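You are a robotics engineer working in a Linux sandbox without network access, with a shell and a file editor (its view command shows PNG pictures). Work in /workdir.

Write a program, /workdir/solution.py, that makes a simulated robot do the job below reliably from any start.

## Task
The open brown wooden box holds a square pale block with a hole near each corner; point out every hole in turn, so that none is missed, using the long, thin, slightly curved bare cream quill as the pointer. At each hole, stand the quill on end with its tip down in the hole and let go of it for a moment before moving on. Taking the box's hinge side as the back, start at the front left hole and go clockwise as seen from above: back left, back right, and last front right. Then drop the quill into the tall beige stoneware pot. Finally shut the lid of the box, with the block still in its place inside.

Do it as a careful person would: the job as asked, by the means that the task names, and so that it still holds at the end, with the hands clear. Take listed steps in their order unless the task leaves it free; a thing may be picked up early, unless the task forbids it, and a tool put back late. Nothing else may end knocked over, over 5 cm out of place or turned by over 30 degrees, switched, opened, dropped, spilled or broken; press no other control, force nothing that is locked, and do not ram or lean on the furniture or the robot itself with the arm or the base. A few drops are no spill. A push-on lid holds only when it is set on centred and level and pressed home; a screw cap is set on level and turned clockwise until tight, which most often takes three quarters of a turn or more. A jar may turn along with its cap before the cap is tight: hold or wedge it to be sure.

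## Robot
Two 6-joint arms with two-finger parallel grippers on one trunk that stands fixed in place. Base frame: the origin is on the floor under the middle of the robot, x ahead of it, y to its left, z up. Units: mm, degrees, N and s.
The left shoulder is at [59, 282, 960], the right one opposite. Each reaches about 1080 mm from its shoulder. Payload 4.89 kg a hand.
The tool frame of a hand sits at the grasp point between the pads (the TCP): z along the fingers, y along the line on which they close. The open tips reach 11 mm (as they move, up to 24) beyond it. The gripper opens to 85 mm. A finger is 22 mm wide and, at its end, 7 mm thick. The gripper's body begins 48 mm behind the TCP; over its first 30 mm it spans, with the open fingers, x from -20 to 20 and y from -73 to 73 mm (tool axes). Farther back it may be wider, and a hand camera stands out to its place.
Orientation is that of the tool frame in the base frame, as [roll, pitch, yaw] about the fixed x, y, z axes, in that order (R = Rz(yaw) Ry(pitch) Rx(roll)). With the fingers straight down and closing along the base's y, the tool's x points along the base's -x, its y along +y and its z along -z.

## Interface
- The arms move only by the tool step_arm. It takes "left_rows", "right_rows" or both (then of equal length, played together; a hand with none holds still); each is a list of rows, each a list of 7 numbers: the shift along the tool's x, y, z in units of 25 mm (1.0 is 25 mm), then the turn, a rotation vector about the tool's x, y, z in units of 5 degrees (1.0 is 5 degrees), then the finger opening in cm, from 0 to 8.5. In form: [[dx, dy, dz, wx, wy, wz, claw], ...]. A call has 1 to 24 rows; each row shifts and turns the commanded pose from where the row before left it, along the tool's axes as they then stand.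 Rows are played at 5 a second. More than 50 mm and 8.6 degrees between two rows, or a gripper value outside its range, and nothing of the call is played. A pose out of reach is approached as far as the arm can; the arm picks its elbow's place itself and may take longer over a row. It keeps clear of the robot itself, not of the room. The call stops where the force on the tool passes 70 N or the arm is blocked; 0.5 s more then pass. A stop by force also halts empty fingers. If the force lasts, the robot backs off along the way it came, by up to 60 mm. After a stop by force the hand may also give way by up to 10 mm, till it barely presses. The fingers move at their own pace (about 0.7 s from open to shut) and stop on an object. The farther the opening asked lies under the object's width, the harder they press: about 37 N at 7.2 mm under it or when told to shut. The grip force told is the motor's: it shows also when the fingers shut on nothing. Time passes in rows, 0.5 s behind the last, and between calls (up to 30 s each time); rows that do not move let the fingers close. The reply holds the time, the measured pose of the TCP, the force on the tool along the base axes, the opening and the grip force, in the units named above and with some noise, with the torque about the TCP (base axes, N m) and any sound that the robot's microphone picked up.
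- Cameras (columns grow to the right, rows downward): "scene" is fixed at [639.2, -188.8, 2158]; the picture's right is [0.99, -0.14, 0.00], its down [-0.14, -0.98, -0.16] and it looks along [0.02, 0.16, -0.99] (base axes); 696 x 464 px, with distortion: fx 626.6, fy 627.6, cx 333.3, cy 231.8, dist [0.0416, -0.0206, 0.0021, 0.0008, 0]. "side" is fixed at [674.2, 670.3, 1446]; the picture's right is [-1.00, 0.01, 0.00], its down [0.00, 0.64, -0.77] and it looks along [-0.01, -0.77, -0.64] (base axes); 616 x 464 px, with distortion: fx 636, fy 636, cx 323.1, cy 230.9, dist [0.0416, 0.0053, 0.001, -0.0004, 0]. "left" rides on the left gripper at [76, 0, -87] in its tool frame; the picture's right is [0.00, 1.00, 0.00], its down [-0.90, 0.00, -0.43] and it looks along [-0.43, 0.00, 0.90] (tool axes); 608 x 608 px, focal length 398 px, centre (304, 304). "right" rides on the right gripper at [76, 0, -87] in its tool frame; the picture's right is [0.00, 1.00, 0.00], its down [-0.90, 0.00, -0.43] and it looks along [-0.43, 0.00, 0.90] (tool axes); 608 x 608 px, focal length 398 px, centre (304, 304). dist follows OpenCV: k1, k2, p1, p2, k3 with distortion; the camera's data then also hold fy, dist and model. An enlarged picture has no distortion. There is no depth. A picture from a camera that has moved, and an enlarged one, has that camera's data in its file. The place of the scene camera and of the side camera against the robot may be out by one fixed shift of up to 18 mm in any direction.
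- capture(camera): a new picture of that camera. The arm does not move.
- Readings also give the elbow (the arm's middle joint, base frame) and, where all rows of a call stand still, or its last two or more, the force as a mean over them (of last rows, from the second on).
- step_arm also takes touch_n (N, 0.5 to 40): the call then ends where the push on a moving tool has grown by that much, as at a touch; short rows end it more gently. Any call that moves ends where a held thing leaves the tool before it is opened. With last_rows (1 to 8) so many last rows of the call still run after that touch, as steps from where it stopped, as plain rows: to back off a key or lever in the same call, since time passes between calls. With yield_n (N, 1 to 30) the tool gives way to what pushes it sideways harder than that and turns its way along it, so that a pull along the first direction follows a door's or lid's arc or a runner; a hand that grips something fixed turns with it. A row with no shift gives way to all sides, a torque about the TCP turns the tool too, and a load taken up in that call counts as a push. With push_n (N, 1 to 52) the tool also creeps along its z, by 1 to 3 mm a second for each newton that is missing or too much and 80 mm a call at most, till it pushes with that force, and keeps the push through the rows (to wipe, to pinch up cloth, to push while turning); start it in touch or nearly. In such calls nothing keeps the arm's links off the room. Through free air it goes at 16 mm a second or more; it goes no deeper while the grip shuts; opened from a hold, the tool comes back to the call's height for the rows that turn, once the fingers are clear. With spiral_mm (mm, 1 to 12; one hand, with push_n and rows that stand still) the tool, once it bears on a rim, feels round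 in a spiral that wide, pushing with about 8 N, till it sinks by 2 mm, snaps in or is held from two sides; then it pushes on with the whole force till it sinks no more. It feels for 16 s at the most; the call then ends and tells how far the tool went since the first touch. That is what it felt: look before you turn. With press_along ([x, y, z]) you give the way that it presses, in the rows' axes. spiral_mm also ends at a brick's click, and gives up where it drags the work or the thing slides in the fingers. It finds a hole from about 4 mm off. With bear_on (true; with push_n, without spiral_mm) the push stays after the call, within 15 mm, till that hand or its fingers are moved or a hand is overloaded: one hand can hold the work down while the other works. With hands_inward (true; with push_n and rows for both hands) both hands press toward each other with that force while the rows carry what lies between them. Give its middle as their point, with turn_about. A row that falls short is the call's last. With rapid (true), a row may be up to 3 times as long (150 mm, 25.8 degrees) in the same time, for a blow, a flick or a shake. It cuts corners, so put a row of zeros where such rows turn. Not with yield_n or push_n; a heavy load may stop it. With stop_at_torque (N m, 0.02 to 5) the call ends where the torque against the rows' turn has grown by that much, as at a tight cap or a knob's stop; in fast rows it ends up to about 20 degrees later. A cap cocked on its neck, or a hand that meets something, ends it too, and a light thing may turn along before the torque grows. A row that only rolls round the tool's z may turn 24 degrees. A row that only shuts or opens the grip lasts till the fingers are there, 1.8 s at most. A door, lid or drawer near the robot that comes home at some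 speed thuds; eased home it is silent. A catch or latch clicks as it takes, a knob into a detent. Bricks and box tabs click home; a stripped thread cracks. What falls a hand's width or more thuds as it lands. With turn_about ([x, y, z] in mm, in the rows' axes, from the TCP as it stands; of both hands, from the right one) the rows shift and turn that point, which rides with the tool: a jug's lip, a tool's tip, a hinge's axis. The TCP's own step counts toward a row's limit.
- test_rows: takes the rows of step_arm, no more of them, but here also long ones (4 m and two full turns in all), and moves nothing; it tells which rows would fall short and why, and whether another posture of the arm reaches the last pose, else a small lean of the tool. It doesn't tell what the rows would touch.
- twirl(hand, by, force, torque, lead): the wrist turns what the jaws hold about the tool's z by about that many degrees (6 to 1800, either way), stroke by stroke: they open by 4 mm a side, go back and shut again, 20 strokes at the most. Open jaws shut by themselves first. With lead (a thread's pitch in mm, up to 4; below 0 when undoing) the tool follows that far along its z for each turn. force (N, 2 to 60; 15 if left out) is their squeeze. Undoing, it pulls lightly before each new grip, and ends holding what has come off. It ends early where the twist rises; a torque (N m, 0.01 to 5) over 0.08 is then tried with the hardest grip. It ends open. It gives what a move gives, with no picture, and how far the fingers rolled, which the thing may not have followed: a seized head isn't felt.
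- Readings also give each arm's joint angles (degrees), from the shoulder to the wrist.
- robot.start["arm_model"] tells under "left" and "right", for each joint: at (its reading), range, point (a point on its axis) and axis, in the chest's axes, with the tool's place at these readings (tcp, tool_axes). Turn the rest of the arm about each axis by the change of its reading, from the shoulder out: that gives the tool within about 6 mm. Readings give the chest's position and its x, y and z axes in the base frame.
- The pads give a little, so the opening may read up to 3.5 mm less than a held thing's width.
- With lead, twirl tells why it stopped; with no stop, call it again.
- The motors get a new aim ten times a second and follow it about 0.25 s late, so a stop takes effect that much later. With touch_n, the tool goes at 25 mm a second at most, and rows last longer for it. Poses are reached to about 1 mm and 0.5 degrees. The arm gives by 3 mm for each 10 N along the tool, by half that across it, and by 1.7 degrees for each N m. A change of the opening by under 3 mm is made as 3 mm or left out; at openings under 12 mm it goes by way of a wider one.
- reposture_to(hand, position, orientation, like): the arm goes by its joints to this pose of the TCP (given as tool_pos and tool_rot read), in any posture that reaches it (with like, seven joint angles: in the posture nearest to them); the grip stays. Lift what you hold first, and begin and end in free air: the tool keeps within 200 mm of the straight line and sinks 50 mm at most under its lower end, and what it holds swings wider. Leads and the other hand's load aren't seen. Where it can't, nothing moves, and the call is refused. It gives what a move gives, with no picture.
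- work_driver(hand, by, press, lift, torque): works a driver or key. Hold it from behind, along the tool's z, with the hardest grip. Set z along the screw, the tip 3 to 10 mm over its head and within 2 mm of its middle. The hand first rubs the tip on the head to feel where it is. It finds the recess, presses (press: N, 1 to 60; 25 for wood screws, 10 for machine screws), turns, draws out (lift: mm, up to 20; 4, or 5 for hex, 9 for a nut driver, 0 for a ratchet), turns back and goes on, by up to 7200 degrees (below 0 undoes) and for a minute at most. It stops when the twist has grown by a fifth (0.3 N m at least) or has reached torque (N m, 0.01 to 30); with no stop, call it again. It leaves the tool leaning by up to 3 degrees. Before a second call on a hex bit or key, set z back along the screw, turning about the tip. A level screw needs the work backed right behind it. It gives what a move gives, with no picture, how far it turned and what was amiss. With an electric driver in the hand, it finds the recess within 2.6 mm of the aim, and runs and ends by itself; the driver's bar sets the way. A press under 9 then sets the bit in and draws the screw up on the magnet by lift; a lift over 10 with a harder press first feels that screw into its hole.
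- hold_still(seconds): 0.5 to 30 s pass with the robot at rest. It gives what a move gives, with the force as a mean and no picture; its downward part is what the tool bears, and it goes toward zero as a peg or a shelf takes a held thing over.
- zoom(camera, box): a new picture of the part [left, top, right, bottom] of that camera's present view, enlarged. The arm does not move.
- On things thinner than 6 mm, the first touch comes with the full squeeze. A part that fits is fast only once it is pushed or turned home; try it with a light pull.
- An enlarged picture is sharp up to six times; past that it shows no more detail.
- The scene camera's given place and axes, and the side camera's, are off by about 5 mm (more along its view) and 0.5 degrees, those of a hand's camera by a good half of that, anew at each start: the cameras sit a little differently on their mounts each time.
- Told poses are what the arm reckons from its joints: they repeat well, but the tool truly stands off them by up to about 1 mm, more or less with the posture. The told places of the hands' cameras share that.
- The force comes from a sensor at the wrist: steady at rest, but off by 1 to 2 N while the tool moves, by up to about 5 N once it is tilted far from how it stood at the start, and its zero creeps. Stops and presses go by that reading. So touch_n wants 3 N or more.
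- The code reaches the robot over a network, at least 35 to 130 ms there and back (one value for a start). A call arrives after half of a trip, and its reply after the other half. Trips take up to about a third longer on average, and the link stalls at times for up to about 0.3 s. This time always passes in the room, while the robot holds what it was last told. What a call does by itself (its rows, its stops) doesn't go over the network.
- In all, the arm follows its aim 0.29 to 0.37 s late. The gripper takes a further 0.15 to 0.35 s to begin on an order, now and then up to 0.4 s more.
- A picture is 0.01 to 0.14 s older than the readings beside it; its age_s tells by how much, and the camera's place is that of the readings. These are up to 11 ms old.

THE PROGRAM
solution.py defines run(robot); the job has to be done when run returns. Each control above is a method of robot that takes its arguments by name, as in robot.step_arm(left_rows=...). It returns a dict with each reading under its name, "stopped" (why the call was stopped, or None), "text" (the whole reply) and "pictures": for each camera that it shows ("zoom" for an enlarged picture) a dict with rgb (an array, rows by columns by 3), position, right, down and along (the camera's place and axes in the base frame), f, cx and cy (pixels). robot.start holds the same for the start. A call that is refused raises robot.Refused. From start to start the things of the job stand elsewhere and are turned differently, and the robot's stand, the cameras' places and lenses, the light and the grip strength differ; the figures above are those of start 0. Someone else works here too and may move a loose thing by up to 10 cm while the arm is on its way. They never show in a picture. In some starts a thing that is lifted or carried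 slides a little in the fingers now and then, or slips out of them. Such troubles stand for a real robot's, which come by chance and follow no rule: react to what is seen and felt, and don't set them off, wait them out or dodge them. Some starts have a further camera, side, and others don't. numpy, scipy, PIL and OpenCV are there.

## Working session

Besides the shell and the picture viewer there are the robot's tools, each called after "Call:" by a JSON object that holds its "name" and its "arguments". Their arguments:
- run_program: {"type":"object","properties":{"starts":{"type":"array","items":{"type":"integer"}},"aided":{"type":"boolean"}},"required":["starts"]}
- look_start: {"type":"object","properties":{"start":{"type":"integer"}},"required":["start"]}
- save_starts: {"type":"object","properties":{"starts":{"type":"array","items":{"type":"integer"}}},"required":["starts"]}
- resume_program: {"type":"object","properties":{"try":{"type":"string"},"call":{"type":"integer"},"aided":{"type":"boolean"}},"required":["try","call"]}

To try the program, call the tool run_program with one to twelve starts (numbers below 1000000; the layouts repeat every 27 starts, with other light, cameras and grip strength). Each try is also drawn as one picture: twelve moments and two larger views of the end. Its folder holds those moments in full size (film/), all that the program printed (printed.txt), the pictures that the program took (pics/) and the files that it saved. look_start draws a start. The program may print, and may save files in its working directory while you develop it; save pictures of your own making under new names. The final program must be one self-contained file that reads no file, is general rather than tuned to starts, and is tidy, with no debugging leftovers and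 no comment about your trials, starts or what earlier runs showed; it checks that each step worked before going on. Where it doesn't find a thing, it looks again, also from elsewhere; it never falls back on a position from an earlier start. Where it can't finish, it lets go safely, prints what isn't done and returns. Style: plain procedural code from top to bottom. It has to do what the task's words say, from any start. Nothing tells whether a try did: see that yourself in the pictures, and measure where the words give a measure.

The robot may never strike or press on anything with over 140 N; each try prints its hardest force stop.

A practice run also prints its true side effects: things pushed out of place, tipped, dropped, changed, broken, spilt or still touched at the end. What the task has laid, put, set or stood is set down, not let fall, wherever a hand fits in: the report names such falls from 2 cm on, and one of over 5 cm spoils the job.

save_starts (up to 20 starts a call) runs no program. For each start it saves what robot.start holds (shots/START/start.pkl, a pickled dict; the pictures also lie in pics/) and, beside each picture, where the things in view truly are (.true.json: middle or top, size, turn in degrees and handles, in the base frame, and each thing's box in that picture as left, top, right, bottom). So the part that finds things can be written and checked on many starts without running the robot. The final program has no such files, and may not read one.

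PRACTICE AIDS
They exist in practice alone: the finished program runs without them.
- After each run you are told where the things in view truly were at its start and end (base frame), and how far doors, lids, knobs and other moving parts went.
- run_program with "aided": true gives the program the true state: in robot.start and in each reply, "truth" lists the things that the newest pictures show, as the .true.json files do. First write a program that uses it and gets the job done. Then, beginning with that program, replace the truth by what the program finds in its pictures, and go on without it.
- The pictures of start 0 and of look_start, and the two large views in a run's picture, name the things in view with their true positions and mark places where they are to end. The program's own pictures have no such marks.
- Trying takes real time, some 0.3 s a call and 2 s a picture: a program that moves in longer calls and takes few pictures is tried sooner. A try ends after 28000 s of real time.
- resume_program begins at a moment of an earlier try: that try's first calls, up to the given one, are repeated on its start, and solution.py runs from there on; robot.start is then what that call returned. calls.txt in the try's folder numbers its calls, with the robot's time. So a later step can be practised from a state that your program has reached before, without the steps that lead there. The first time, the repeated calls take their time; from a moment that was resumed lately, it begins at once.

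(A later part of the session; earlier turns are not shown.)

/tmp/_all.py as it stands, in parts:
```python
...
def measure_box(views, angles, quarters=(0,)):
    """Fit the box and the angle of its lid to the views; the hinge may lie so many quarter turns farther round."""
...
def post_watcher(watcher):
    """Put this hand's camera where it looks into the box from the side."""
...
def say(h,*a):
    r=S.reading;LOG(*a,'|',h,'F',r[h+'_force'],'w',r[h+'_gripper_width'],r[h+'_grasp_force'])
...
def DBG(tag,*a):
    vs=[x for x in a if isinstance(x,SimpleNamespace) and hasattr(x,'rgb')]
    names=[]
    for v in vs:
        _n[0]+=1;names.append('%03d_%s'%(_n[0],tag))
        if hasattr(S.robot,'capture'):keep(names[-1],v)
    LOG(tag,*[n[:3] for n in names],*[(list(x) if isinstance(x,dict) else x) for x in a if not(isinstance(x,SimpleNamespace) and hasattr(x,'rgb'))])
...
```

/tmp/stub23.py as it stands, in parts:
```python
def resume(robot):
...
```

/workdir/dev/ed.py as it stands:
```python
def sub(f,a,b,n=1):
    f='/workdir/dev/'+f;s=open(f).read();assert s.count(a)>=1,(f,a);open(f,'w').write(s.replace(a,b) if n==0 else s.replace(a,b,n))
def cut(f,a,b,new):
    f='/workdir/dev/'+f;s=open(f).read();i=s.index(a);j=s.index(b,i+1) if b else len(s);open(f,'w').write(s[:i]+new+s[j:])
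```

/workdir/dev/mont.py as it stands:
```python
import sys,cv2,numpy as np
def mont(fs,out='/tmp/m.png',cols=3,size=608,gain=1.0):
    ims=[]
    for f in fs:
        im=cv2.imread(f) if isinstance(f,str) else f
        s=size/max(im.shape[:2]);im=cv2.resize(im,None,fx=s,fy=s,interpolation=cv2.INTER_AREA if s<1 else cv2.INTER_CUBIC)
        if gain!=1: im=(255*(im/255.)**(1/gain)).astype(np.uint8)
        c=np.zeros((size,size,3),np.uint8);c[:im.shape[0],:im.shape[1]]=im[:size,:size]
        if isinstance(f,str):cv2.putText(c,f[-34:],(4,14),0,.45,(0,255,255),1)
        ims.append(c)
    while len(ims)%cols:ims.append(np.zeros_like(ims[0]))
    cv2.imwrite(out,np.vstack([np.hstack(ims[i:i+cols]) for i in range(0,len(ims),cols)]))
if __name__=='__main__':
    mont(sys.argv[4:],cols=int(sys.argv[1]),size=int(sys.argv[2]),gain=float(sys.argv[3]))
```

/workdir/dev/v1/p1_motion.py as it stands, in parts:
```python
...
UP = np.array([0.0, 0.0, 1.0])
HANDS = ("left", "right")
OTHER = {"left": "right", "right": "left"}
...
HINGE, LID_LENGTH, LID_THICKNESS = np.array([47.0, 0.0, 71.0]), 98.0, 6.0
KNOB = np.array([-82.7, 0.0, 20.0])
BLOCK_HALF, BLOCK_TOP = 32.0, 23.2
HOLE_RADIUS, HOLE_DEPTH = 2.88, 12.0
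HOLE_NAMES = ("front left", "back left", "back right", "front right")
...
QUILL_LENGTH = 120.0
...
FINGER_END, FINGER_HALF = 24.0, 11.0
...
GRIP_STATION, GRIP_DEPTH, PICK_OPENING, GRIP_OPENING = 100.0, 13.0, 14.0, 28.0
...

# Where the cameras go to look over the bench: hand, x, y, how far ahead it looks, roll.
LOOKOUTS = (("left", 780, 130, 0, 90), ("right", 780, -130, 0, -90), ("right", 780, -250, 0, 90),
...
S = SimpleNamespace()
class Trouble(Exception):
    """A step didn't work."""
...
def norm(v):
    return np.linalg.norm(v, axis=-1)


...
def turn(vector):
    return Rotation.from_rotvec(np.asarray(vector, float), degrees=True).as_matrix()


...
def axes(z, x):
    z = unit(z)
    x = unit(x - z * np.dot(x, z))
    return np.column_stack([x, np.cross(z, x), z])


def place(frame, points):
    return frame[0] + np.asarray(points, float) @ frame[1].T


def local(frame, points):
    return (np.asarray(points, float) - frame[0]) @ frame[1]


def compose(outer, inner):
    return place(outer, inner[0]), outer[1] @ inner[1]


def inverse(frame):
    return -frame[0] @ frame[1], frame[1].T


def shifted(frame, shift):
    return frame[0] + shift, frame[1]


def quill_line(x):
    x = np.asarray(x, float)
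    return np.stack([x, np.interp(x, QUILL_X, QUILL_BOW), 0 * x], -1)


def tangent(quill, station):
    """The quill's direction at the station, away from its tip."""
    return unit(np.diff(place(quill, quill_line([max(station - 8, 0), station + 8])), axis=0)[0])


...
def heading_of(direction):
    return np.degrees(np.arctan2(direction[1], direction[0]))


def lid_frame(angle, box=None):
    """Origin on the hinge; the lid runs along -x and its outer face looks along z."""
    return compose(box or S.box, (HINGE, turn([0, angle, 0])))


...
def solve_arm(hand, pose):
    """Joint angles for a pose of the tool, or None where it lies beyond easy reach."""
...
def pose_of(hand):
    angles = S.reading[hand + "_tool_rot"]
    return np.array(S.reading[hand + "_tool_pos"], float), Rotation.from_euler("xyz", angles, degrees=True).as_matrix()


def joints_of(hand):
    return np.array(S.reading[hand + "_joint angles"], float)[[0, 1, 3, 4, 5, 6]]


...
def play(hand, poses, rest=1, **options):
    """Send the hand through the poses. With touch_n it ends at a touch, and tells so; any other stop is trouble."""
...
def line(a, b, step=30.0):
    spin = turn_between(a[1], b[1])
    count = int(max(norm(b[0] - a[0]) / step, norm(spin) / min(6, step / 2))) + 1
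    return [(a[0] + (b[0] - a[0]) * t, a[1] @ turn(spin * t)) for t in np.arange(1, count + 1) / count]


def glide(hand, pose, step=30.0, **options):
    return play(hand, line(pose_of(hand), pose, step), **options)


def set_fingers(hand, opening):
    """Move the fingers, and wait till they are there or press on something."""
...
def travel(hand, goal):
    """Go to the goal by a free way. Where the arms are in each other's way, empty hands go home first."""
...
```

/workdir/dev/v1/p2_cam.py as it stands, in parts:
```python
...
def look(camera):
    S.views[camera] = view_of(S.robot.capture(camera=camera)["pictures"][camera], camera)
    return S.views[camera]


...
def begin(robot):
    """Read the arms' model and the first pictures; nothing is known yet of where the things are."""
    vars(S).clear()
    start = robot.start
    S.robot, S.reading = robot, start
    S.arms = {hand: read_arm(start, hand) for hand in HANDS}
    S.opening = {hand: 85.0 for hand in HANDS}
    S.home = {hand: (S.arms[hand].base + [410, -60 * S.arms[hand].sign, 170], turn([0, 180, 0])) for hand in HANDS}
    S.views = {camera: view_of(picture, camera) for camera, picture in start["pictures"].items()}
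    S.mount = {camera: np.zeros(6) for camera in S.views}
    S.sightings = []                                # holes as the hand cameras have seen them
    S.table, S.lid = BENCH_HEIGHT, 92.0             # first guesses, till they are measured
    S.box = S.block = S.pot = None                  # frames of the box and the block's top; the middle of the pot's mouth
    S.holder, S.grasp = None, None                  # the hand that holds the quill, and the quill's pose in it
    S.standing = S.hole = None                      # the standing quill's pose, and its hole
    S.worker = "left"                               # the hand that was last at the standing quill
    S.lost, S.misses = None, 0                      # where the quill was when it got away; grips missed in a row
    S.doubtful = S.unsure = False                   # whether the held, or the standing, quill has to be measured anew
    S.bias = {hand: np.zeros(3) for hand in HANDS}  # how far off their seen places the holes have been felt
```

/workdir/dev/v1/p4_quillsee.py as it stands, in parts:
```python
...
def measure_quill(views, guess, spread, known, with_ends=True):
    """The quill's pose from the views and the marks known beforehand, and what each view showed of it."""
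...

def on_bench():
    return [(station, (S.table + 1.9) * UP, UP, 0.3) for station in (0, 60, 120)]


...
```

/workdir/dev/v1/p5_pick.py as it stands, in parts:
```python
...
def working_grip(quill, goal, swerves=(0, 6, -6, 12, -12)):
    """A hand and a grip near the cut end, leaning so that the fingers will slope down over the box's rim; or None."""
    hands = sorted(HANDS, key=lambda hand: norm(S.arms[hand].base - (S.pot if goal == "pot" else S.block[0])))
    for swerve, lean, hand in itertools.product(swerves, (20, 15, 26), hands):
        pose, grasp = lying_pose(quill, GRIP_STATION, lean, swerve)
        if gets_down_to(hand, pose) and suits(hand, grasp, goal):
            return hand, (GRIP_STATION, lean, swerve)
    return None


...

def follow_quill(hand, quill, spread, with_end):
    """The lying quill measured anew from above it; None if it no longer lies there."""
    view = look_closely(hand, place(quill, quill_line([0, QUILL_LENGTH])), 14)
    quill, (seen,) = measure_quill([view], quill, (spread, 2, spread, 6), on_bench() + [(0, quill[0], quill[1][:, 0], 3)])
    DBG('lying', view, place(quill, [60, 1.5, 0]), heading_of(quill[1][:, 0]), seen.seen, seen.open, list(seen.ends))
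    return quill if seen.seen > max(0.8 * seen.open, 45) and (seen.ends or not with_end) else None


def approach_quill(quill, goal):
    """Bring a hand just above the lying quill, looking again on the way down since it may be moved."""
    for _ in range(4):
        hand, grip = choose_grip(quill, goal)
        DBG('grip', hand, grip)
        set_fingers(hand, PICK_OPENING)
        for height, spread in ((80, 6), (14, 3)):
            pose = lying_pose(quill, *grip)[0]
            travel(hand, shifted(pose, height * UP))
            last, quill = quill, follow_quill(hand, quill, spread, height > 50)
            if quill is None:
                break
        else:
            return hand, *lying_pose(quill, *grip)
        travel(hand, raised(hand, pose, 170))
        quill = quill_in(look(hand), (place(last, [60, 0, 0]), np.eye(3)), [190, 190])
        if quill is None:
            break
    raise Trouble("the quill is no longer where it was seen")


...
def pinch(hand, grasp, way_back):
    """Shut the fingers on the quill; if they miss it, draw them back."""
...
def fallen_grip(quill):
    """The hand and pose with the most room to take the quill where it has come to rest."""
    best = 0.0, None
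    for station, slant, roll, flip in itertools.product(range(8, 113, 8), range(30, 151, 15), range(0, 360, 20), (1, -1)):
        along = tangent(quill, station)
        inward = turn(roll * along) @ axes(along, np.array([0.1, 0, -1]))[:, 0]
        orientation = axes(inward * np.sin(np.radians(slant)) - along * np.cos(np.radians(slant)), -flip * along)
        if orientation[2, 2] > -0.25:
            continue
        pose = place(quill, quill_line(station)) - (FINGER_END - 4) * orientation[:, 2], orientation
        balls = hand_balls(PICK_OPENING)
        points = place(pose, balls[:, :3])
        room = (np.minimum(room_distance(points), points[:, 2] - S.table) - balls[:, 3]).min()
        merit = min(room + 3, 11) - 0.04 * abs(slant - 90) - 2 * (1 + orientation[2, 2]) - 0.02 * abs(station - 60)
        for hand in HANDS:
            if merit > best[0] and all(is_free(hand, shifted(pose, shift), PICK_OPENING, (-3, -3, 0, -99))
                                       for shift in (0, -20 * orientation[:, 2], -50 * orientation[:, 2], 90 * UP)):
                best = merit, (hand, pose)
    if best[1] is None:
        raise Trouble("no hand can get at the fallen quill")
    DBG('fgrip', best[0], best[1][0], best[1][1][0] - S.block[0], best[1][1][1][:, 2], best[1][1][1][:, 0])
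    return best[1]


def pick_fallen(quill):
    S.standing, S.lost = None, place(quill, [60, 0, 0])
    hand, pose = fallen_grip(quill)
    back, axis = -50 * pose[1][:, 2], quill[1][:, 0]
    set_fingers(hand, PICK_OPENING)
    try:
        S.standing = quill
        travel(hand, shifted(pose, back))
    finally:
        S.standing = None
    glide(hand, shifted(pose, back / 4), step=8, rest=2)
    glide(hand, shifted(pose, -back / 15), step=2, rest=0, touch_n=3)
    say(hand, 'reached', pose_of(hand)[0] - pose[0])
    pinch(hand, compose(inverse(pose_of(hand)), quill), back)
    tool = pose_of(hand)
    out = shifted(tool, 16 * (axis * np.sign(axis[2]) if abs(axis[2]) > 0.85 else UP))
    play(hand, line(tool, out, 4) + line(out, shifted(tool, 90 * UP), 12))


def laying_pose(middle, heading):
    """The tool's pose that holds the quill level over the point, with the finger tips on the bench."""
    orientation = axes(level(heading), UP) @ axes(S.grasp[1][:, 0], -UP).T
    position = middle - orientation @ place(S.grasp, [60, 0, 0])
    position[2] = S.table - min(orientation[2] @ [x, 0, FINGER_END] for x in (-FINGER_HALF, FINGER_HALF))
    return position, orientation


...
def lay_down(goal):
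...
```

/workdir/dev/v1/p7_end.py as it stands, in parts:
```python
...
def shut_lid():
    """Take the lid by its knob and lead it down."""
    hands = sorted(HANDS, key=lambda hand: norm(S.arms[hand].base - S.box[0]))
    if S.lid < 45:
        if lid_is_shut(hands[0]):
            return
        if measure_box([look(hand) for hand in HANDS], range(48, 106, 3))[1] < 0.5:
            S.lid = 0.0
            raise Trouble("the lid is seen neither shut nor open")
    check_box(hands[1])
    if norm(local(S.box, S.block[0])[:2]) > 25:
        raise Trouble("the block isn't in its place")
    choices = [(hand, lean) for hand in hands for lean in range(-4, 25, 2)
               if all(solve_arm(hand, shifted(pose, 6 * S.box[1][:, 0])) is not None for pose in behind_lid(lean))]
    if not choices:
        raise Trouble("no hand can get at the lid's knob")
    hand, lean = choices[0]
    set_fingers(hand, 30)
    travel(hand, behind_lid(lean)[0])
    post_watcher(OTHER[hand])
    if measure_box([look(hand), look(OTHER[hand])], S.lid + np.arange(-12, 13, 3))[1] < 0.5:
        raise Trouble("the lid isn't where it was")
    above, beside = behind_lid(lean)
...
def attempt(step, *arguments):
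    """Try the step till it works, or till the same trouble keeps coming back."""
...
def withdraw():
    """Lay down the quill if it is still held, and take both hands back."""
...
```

```bash
cd /workdir && cat > /tmp/e.py <<'EOF'
exec(open('/workdir/dev/ed.py').read())
sub('p1_motion.py','''KNOB = np.array([-82.7, 0.0, 20.0])
''','''KNOB, LID_UPRIGHT, LID_BACK = np.array([-82.7, 0.0, 20.0]), 92.0, 105.0
''')
sub('p1_motion.py','''# Where the cameras go''','''# A quill that lies on the block: how far behind the box's middle the hand fits in, with what tilt and opening.
NOOK, NOOK_TILT, NOOK_OPENING = 9.5, 8.0, 7.0

# Where the cameras go''')
sub('p2_cam.py','''BENCH_HEIGHT, 92.0             # first''','''BENCH_HEIGHT, LID_UPRIGHT      # first''')
sub('p1_motion.py','''def joints_of(hand):''','''def nearest_hands(point):
    return sorted(HANDS, key=lambda hand: norm(S.arms[hand].base - point))


def joints_of(hand):''')
sub('p4_quillsee.py','''def on_bench():
    return [(station, (S.table + 1.9) * UP, UP, 0.3) for station in (0, 60, 120)]
''','''def lying_on(height):
    return [(station, (height + 1.9) * UP, UP, 0.3) for station in (0, 60, 120)]
''')
sub('p4_quillsee.py','on_bench()','lying_on(S.table)',0)
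sub('p5_pick.py','''    hands = sorted(HANDS, key=lambda hand: norm(S.arms[hand].base - (S.pot if goal == "pot" else S.block[0])))
''','''    hands = nearest_hands(S.pot if goal == "pot" else S.block[0])
''')
sub('p7_end.py','''    hands = sorted(HANDS, key=lambda hand: norm(S.arms[hand].base - S.box[0]))
''','''    hands = nearest_hands(S.box[0])
''')
sub('p5_pick.py','''def follow_quill(hand, quill, spread, with_end):
    """The lying quill measured anew from above it; None if it no longer lies there."""''','''def follow_quill(hand, quill, height, spread, with_end):
    """The quill that lies at this height, measured anew from above it; None if it no longer lies there."""''')
sub('p5_pick.py','''    quill, (seen,) = measure_quill([view], quill, (spread, 2, spread, 6), on_bench() + [(0, quill[0], quill[1][:, 0], 3)])
''','''    known = lying_on(height) + [(0, quill[0], quill[1][:, 0], 3)]
    quill, (seen,) = measure_quill([view], quill, (spread, 2, spread, 6), known)
''')
sub('p5_pick.py','follow_quill(hand, quill, spread, height > 50)','follow_quill(hand, quill, S.table, spread, height > 50)')
sub('p5_pick.py','''    """The hand and pose with the most room to take the quill where it has come to rest."""''','''    """The hand and pose with the most room to take the quill where it has come to rest; or None."""''')
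cut('p5_pick.py','''    if best[1] is None:
        raise Trouble("no hand can get at the fallen quill")''','''    back, axis = -50''','''    DBG('fgrip', best[0], *((best[1][0], best[1][1][0] - S.block[0], best[1][1][1][:, 2], best[1][1][1][:, 0]) if best[1] else ()))
    return best[1]


def pick_fallen(quill, hand, pose):
''')
sub('p5_pick.py','''def laying_pose(middle, heading):''','''def pushing_pose(angle, side, lean):
    """The tool's pose with the finger tips at the lid's edge, beside the knob, on its outer (side 1) or inner face."""
    orientation = S.box[1] @ turn([0, 180 - lean, 0])
    spot, reach = ([-LID_LENGTH, 35, LID_THICKNESS], 9) if side > 0 else ([10 - LID_LENGTH, 35, 0], 0)
    return place(lid_frame(angle), spot) - orientation @ [side * FINGER_HALF, 0, FINGER_END - reach], orientation


def swing_lid(angle):
    """Push the open lid to this angle."""
    side = np.sign(S.lid - angle)
    for hand, lean in itertools.product(nearest_hands(S.box[0]), range(25, 51, 5)):
        arc = [pushing_pose(step, side, lean) for step in np.linspace(S.lid + 7 * side, angle - side, 12)]
        above, clear = shifted(arc[0], 35 * UP), shifted(arc[-4], 35 * UP)
        if all(solve_arm(hand, pose) is not None for pose in [above, clear] + arc):
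            break
    else:
        raise Trouble("no hand can get at the lid's edge")
    set_fingers(hand, PICK_OPENING)
    travel(hand, above)
    if not glide(hand, arc[0], step=4, touch_n=4):
        play(hand, arc + arc[:-5:-1])
    glide(hand, clear, step=10)
    for watcher in (hand, OTHER[hand]):
        post_watcher(watcher)
    if measure_box([look(watcher) for watcher in HANDS], range(81, 109, 3))[1] < 0.5 or abs(S.lid - angle) > 4:
        raise Trouble("the lid hasn't swung as it should")


def pressing_pose(x, y, spin):
    """The tool's pose with the finger tips on a quill that lies on the block at this place in the box."""
    orientation = S.box[1] @ turn([0, -5, 0]) @ turn(spin * UP) @ turn([0, 180, 0])
    return place(S.box, [x, y, BLOCK_TOP + 4]) - FINGER_END * orientation[:, 2], orientation


def slide_to_nook(hand, quill):
    """Press lightly on the quill and slide it over the block till it lies along the box, in the nook; tells its new pose."""
    middle, askew = place(quill, quill_line(60)), askew_in_box(quill)
    x, y, _ = local(S.box, middle)
    inward = np.clip(-0.3 * x, -7, 7)
    start, end = pressing_pose(x + inward, y, askew / 2), pressing_pose(NOOK + inward, 0, -askew / 2)
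    play(hand, line(pose_of(hand), shifted(start, 60 * UP), 15) + line(shifted(start, 60 * UP), shifted(start, 6 * UP), 10))
    glide(hand, shifted(start, -3 * UP), step=1, rest=0, touch_n=3)
    press = (pose_of(hand)[0][2] - start[0][2] - 0.6) * UP
    say(hand, 'press', x, y, askew, press[2])
    if press[2] < 2:
        play(hand, line(shifted(start, press), shifted(end, press), 3))
        spin = turn(-askew * UP)
        quill = middle + S.box[1] @ [NOOK - x, -y, 0] + spin @ (quill[0] - middle), spin @ quill[1]
    glide(hand, shifted(pose_of(hand), 60 * UP), step=10)
    return quill


def askew_in_box(quill):
    """By how much the quill is turned from the box's long sides."""
    return (heading_of(quill[1][:, 0]) - heading_of(S.box[1][:, 1]) + 90) % 180 - 90


def nook_pose(quill):
    """The tool's pose that pinches the quill beyond the block's edge, with its camera over the block."""
    side = -1 if local(S.box, S.block[0])[1] > 0 else 1
    stations = np.arange(QUILL_LENGTH)
    beyond = side * local(S.block, place(quill, quill_line(stations)))[:, 1] - BLOCK_HALF
    station = stations[np.abs(beyond - FINGER_HALF - 3).argmin()]
    along = tangent(quill, station) * np.sign(tangent(quill, station) @ S.box[1][:, 1])
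    orientation = axes(-turn(-NOOK_TILT * along) @ UP, -side * along)
    return place(quill, quill_line(station)) - (FINGER_END - 4) * orientation[:, 2], orientation


def pick_off_block(quill):
    """Take the quill that lies flat on the block. The hand only just fits in between the front wall and the lid."""
    if S.lid < LID_BACK - 4:
        swing_lid(LID_BACK)
    hand = nearest_hands(S.box[0])[0]
    travel(OTHER[hand], S.home[OTHER[hand]])
    set_fingers(hand, 20)
    for _ in range(5):
        travel(hand, shifted(pressing_pose(0, 0, 0), 90 * UP))
        quill = follow_quill(hand, quill, S.block[0][2], 10, True)
        if quill is None:
            raise Trouble("the quill isn't seen lying on the block")
        x, y, _ = local(S.box, place(quill, quill_line(60)))
        if abs(x - NOOK) < 3 and abs(y) < 6 and abs(askew_in_box(quill)) < 4:
            break
        quill = slide_to_nook(hand, quill)
    set_fingers(hand, NOOK_OPENING)
    pose = nook_pose(quill)
    back = -100 * pose[1][:, 2]
    travel(hand, shifted(pose, back))
    glide(hand, shifted(pose, 0.14 * back), step=6, rest=2)
    quill = follow_quill(hand, quill, S.block[0][2], 3, False) or quill
    pose = nook_pose(quill)
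    glide(hand, shifted(pose, 0.09 * back), step=2, rest=2)
    for _ in range(2):
        glide(hand, shifted(pose, -0.02 * back), step=1, rest=0, touch_n=4)
    say(hand, 'reached', pose_of(hand)[0] - pose[0])
    pinch(hand, compose(inverse(pose_of(hand)), quill), back)
    glide(hand, shifted(pose, back), step=6)


def laying_pose(middle, heading):''')
sub('p5_pick.py','''    pick_fallen(quill)
    lay_down(goal)''','''    S.standing, S.lost = None, place(quill, [60, 0, 0])
    grip = fallen_grip(quill)
    if grip is not None:
        pick_fallen(quill, *grip)
    elif np.abs(local(S.block, S.lost)).max() < BLOCK_HALF:
        pick_off_block(quill)
    else:
        raise Trouble("no hand can get at the fallen quill")
    lay_down(goal)''')
sub('p7_end.py','''        raise Trouble("the block isn't in its place")
''','''        raise Trouble("the block isn't in its place")
    if S.lid > LID_UPRIGHT + 4:
        swing_lid(LID_UPRIGHT)
''')
EOF
python3 /tmp/e.py && cat > /tmp/x.py <<'EOF'
def run(robot):
    resume(robot)
    steps = [("pointing out the %s hole" % name, point_out, number) for number, name in enumerate(HOLE_NAMES)]
    steps += [("dropping the quill into the pot", drop_in_pot), ("shutting the lid", shut_lid)]
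    while steps:
        attempt(*steps[0][1:])
        DBG('done', steps[0][0], S.reading['t'])
        steps.pop(0)
    print("Done.")
    withdraw()
EOF
bash dev/mk.sh /tmp/stub23.py /tmp/x.py
```

```text
(no output)
```

Call:
{"name": "resume_program", "arguments": {"try": "032_start50023", "call": 92, "aided": true}}

```text
start 50023: the program crashed; ended at 611 s after 240 calls; force stops 0; side effects: leg jig tipped; quill upright curved is still touched; picture: runs/038_start50023/film.png
truly, at the start (base frame, mm): curved long quill middle [725.0, 125.0, 762.0], turned -58.0 degrees; first jig hole top [811.0, 219.0, 771.0], turned -90.0 degrees; third jig hole top [849.0, 219.0, 771.0], turned -90.0 degrees; fourth jig hole top [849.0, 181.0, 771.0], turned -90.0 degrees; second jig hole top [811.0, 181.0, 771.0], turned -90.0 degrees; stoneware feather pot middle [854.0, -283.0, 822.0], turned -160.0 degrees; chair box lid middle [882.0, 200.0, 882.0], turned to 92.1 degrees (shut 0.0, open 105.0)
truly, at the end (base frame, mm): curved long quill middle [856.0, 216.0, 931.0], turned -47.0 degrees; first jig hole top [832.0, 235.0, 779.0], turned -105.0 degrees; third jig hole top [832.0, 235.0, 817.0], turned -105.0 degrees; fourth jig hole top [822.0, 198.0, 817.0], turned -105.0 degrees; second jig hole top [822.0, 198.0, 779.0], turned -105.0 degrees; stoneware feather pot middle [854.0, -283.0, 822.0], turned -160.0 degrees; chair box lid middle [907.0, 196.0, 880.0], turned to 105.0 degrees (shut 0.0, open 105.0); four-hole leg jig middle [824.0, 217.0, 798.0], turned -105.0 degrees; wooden chair box middle [844.0, 202.0, 795.0], turned -95.0 degrees; pencil middle [1025.0, 325.0, 764.0], turned 3.0 degrees; dark grey feather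 middle [982.0, 40.0, 763.0], turned 65.0 degrees; thick quill rail middle [1031.0, 85.0, 762.0], turned -112.0 degrees; pointed clear quill tube middle [1090.0, 118.0, 762.0], turned -92.0 degrees; small spotted feather middle [1060.0, 75.0, 763.0], turned 6.0 degrees; plywood gluing jig middle [995.0, 435.0, 765.0], turned -90.0 degrees; thin clear quill tube middle [1092.0, 49.0, 761.0], turned -54.0 degrees
truly, parts that move: chair box lid turns from 0 (shut) to 105 (open) degrees: 92.1 at the start, 92.1 to 105 on the way, 105 at the end
Trouble: the fingers missed the quill
Trouble: the quill has left the fingers
Trouble: the box has been moved
Trouble: the block with the holes isn't found
Trouble: the block with the holes isn't found
Trouble: the block with the holes isn't found
Traceback (most recent call last):
  File "solution.py", line 1946, in run
    attempt(*steps[0][1:])
    ~~~~~~~^^^^^^^^^^^^^^^
  File "solution.py", line 1836, in attempt
    return step(*arguments)
  File "solution.py", line 1662, in point_out
    insert(hand, number)
    ~~~~~~^^^^^^^^^^^^^^
  File "solution.py", line 1563, in insert
    check_box(OTHER[hand])
    ~~~~~~~~~^^^^^^^^^^^^^
  File "solution.py", line 790, in check_box
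    before, (middle, spin) = S.block, find_block()
                                      ~~~~~~~~~~^^
  File "solution.py", line 745, in find_block
    raise Trouble("the block with the holes isn't found")
<run_path>.Trouble: the block with the holes isn't found
```

```bash
cd /workdir && grep -vE '^[0-9]+ (cal|over|pot|fallen|search|trouble|ident|grasp|tips|stand|knobview|inpot) ' $(ls -d runs/0*_start50023 | tail -1)/log.txt | cut -c1-170 | head -60
```

```text
215 fgrip 0.0
243 box 005 006 [  0.   -0.5   0.  106. ] 1.02
255 lying 007 [821.83 206.83 784.83] 112.51 102.0 102.0 [0.0]
260 press -9.05 6.09 22.25 0.37 | left F [0.5, 0.3, 1.2] w 20.0 0.8
268 lying 008 [837.01 201.34 784.89] 97.46 116.0 116.0 [120.0]
274 press 6.02 0.88 7.19 -0.53 | left F [0.1, 0.2, 0.9] w 20.0 0.0
279 lying 009 [841.15 198.96 784.88] 92.01 115.5 116.0 [120.0]
296 lying 010 [841.25 198.97 784.83] 91.47 108.5 109.5 []
302 reached [ 0.49 -0.08  0.87] | left F [-0.8, -0.2, 1.3] w 6.4 0.0
306 pinched | left F [-0.5, 0.5, 0.9] w 4.1 37.3
318 laid [-0.18  0.31  0.77] [768.5  320.45 763.5 ] | left F [-0.5, 0.4, 1.2] w 4.1 36.9
329 grip left (100.0, 26, -6)
334 lying 013 [768.28 324.24 761.63] -130.03 116.0 116.0 [120.0, 0.0]
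336 lying 014 [768.57 324.42 761.62] -129.92 116.0 116.0 [120.0, 0.0]
350 TROUBLE point_out the fingers missed the quill
350 TRUTH ([778.0, 314.0, 762.0], -141.0, 0)
354 grip left (116, 12, 0)
359 lying 019 [778.81 315.79 761.62] -142.4 116.0 116.0 [120.0, 0.0]
360 lying 020 [778.94 315.37 761.62] -142.36 116.0 116.0 [120.0, 0.0]
368 pinched | left F [1.0, 1.0, 2.8] w 2.0 34.5
378 LOST left stopped in row 4 (left hand): the held thing left the tool; the commanded pose is now the measured one [-87.38  82.66  96.63] [ 0.51 -0.42  0.75]
378 TROUBLE point_out the quill has left the fingers
378 TRUTH ([775.0, 303.0, 762.0], 59.0, 180)
388 grip left (100.0, 20, 0)
394 lying 025 [774.51 303.58 761.64] 60.88 116.0 116.0 [120.0, 0.0]
396 lying 026 [774.25 303.41 761.65] 60.86 116.0 116.0 [120.0, 0.0]
404 pinched | left F [-1.7, 0.0, 2.9] w 3.2 37.0
426 in 0 0,0 [ 0.15  0.35 -6.61] | left F [3.7, 3.0, 1.2] w 2.8 36.6
442 in 0 -0,-9.5 [-0.51 -9.09 -0.35] | left F [3.5, 3.1, 1.1] w 2.8 36.3
451 in 0 0,0 [  0.44   0.48 -11.97] | left F [4.1, 3.0, 1.1] w 2.8 36.0
458 done pointing out the front left hole 458.2
468 pinched | left F [3.2, 2.5, 0.2] w 3.6 37.8
474 noblock 037
508 TROUBLE point_out the box has been moved
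508 TRUTH ([839.0, 220.0, 841.0], -67.0, 92)
513 noblock 044
539 TROUBLE point_out the block with the holes isn't found
539 TRUTH ([855.0, 216.0, 931.0], -47.0, 95)
547 noblock 051
572 TROUBLE point_out the block with the holes isn't found
572 TRUTH ([855.0, 216.0, 931.0], -47.0, 95)
580 noblock 058
608 TROUBLE point_out the block with the holes isn't found
608 TRUTH ([856.0, 216.0, 931.0], -47.0, 94)
```

```bash
cd /workdir && d=runs/038_start50023; awk '$1>404 && $1<480' $d/log.txt | cut -c1-220; awk '$2>455 && $2<480' $d/calls.txt | tr '\n' ';'; python3 dev/mont.py 4 400 1.4 $d/02[6-9]_*.png $d/03[0-7]_*.png
```

```text
416 grasp 027 028 moved [ 0.43 -0.95 -1.51] pinch [-2.2   1.3  23.53] [(80.0, 81.5), (77.5, 104.0)]
416 tips [-0.05  1.23]
420 grasp 029 030 moved [-0.32 -0.13  1.23] pinch [-2.41  0.96 24.38] [(34.0, 56.5), (93.5, 100.5)]
426 in 0 0,0 [ 0.15  0.35 -6.61] | left F [3.7, 3.0, 1.2] w 2.8 36.6
432 grasp 031 032 moved [ 0.56 -0.13 -1.32] pinch [-2.21  0.92 24.08] [(79.0, 81.0), (81.5, 105.0)]
432 tips [-5.5  -6.21]
436 grasp 033 034 moved [-0.29 -0.65  0.77] pinch [-2.6   1.28 24.01] [(44.0, 63.5), (86.5, 100.0)]
442 in 0 -0,-9.5 [-0.51 -9.09 -0.35] | left F [3.5, 3.1, 1.1] w 2.8 36.3
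451 in 0 0,0 [  0.44   0.48 -11.97] | left F [4.1, 3.0, 1.1] w 2.8 36.0
458 stand 035 036 [  2.95   0.69 -12.24] [-0.26 -0.13  0.96] [(40.5, 56.5, []), (105.5, 105.5, [120.0])]
458 done pointing out the front left hole 458.2
468 pinched | left F [3.2, 2.5, 0.2] w 3.6 37.8
474 noblock 037
234 458.2 s step_arm;235 458.3 s zoom;236 458.4 s zoom;237 460.7 s step_arm;238 462.3 s step_arm;239 464.4 s step_arm;240 466.6 s step_arm;241 468.2 s step_arm;242 471.9 s step_arm;243 474.1 s step_arm;244 474.2 s zoom;245 474.3 s zoom;246 474.5 s zoom;247 474.7 s capture;
```

View /tmp/m.png

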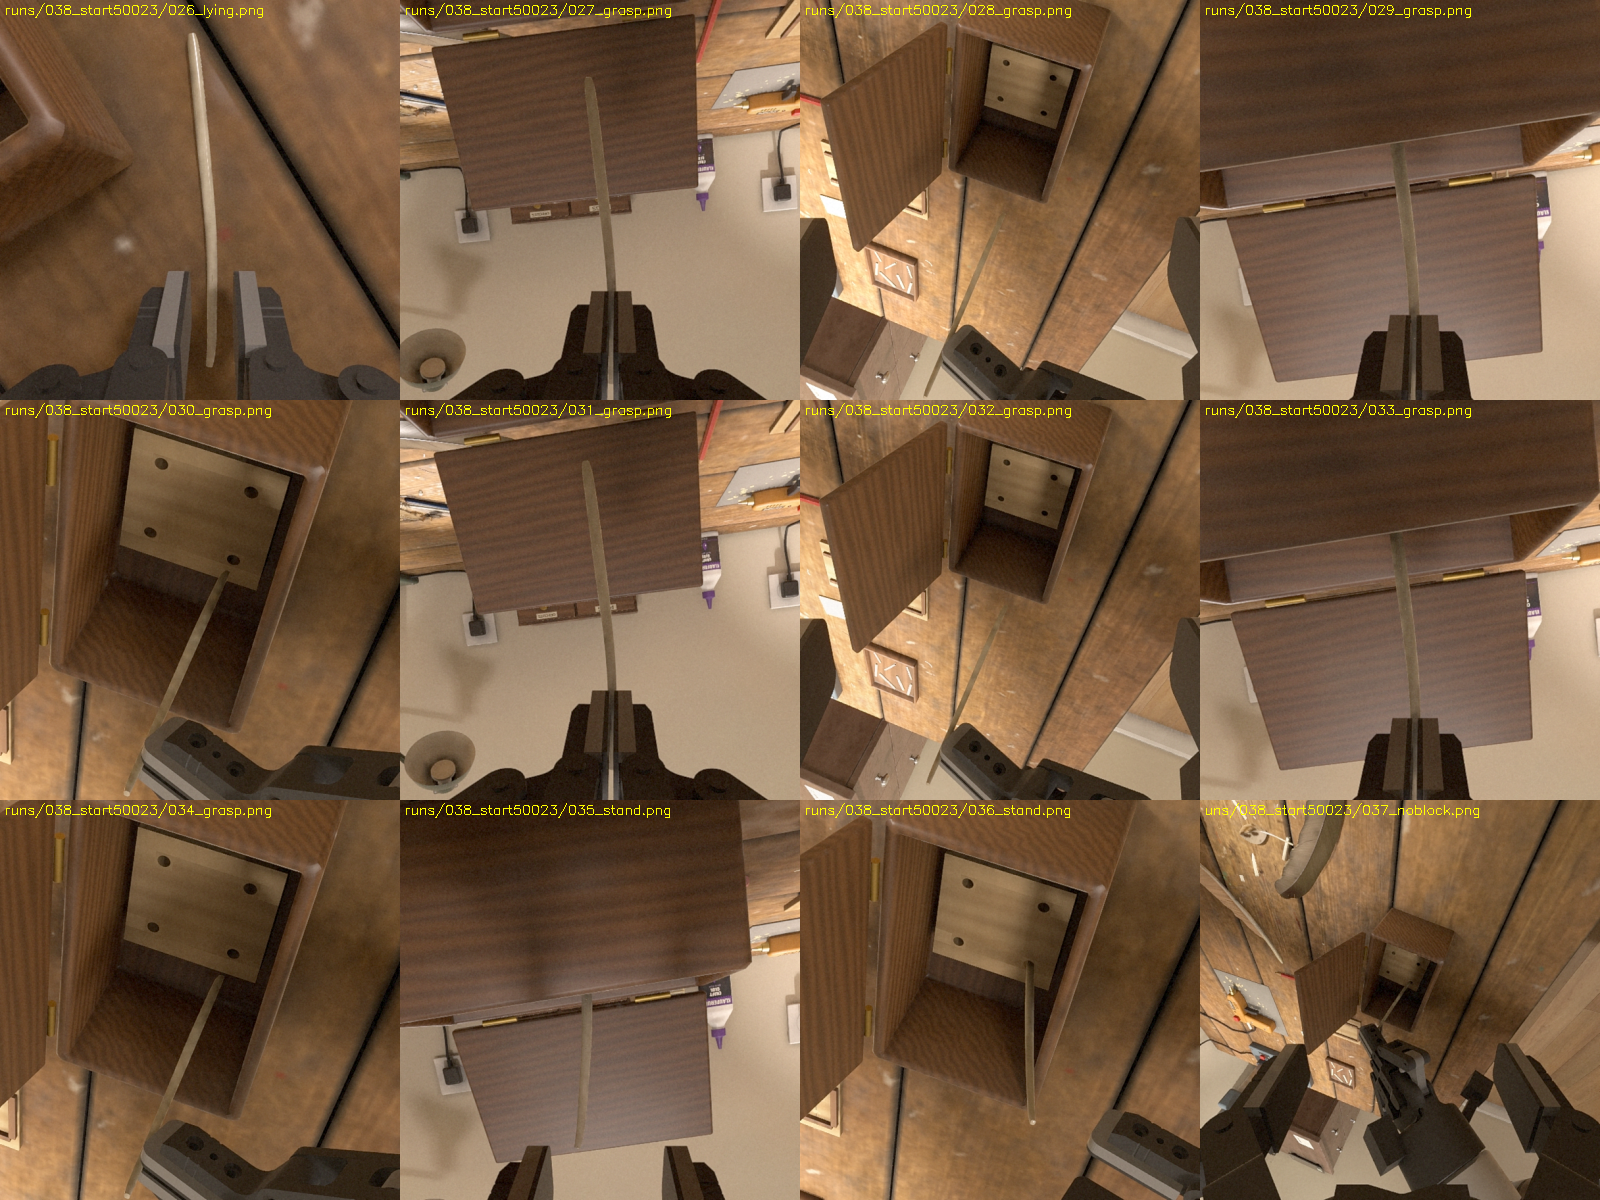

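```bash
cd /workdir && cat > /tmp/g.py <<'EOF'
import glob,re,collections,sys
C=collections.defaultdict(collections.Counter);W=collections.defaultdict(list)
for f in sorted(glob.glob('/workdir/runs/0[2-9]*_start*/log.txt')):
    if int(f.split('/')[3][:3])<int(sys.argv[1]):continue
    g=None
    for l in open(f):
        m=re.match(r'\d+ grip \w+ \((.*)\)',l)
        if m:g=tuple(int(float(x)) for x in m[1].split(','));continue
        if g and ' pinched ' in l:C[g]['ok']+=1;W[g].append(float(l.split()[-2]));g=None
        elif g and 'TROUBLE' in l:C[g][' '.join(l.split()[3:7])+' '+f.split('/')[3]]+=1;g=None
for g in sorted(C):print(g,dict(C[g]),sorted(W[g])[:1],sorted(W[g])[-1:])
EOF
python3 /tmp/g.py 22; grep -c noblock runs/02[5-9]*/log.txt | grep -v ':0'; grep -h ' stand ' runs/02[79]*/log.txt | python3 -c "
import sys,re,numpy as np
A=np.array([[float(x) for x in ' '.join(re.findall(r'\[([-\d. ]+)\]',l)[:2]).split()] for l in sys.stdin])
lean=np.degrees(np.arcsin(np.hypot(A[:,3],A[:,4])));print(len(A),np.percentile(lean,[0,10,50,90,100]),np.percentile(np.hypot(A[:,0],A[:,1]),[0,10,50,90,100]),np.percentile(np.degrees(np.arctan2(A[:,4],-A[:,3])),[0,10,30,50,70,90,100]))"
```

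```text
(4, 0, 0) {'the fingers missed the 023_start1': 3} [] []
(10, 0, 0) {'ok': 1} [3.3] [3.3]
(20, 0, 0) {'ok': 2} [3.6] [4.0]
(20, 25, 180) {'ok': 1} [3.3] [3.3]
(40, 0, 0) {'the fingers missed the 022_start1': 3, 'the fingers missed the 023_start1': 4} [] []
(50, 0, 0) {'the fingers missed the 023_start1': 3} [] []
(60, 0, 0) {'ok': 7, 'the fingers missed the 025_start0': 1} [4.3] [4.5]
(100, 15, 0) {'ok': 6} [2.6] [3.3]
(100, 15, 6) {'stopped in row 3 027_start1108': 1, 'the fingers missed the 027_start1108': 1, 'ok': 1} [2.8] [2.8]
(100, 15, 12) {'the fingers missed the 026_start1096': 1, 'ok': 1, 'stopped in row 1 032_start50020': 1} [2.9] [2.9]
(100, 20, 0) {'ok': 56} [2.6] [3.6]
(100, 26, -6) {'the fingers missed the 038_start50023': 1} [] []
(100, 26, 0) {'ok': 2, 'the quill is no 027_start1107': 1} [2.7] [2.7]
(110, 25, 0) {'ok': 1} [2.3] [2.3]
(110, 40, 180) {'the fingers missed the 023_start1': 4} [] []
(116, 0, 0) {'ok': 2} [2.4] [2.8]
(116, 12, 0) {'ok': 1} [2.0] [2.0]
(116, 25, 180) {'ok': 1} [2.4] [2.4]Traceback (most recent call last):
  File "<string>", line 3, in <module>
    A=np.array([[float(x) for x in ' '.join(re.findall(r'\[([-\d. ]+)\]',l)[:2]).split()] for l in sys.stdin])
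ValueError: setting an array element with a sequence. The requested array has an inhomogeneous shape after 1 dimensions. The detected shape was (98,) + inhomogeneous part.
```

```bash
cd /workdir && d=runs/031_start50023; grep -n -E 'zoom|capture' $d/calls.txt | tail -28 | cut -d: -f2 | tr '\n' ';'; ls $d/pics/*.png | tail -30 | xargs -n1 basename | tr '\n' ' '
```

```text
203 408.7 s zoom;205 413.6 s zoom;209 425.3 s capture;210 426.9 s zoom;211 427.1 s zoom;212 427.3 s zoom;214 431.8 s capture;215 433.6 s zoom;216 433.8 s zoom;217 434.0 s zoom;219 437.9 s capture;220 439.7 s zoom;221 439.9 s zoom;222 440.1 s zoom;223 440.3 s zoom;225 444.2 s capture;227 448.7 s capture;228 450.8 s zoom;229 451.0 s zoom;232 458.3 s capture;233 460.4 s zoom;234 460.7 s zoom;236 465.5 s zoom;239 474.7 s zoom;242 482.4 s capture;243 482.5 s capture;256 515.9 s capture;257 516.0 s capture;234_zoom.png 237_zoom.png 239_zoom.png 242_zoom.png 246_right.png 247_zoom.png 248_zoom.png 249_zoom.png 251_left.png 252_zoom.png 253_zoom.png 254_zoom.png 257_left.png 258_zoom.png 259_zoom.png 260_zoom.png 261_zoom.png 263_right.png 265_right.png 266_zoom.png 267_zoom.png 270_left.png 271_zoom.png 272_zoom.png 275_zoom.png 278_zoom.png 281_left.png 282_right.png 296_left.png 297_right.png 
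```

```bash
cd /workdir && d=runs/031_start50023/pics; python3 dev/mont.py 3 480 1.3 $d/{234,237,239,242,275,278}_zoom.png; grep -h ' inpot ' runs/02[5-9]*/log.txt | python3 -c "
import sys,re
print(sorted(max(map(float,re.findall(r'[\d.]+',l.split('[')[1]))) for l in sys.stdin))"
```

```text
[60.5, 62.0, 69.5, 82.5, 84.0, 88.5, 92.5, 93.0, 94.5, 97.0, 98.5, 99.0, 105.0, 106.0, 109.0, 109.0, 109.0, 109.5, 111.5, 112.0, 112.0, 113.0, 113.0, 113.5, 114.0, 114.0, 114.5, 115.5, 115.5, 115.5, 115.5, 115.5, 115.5, 115.5, 115.5, 115.5, 115.5, 115.5, 115.5, 115.5]
```

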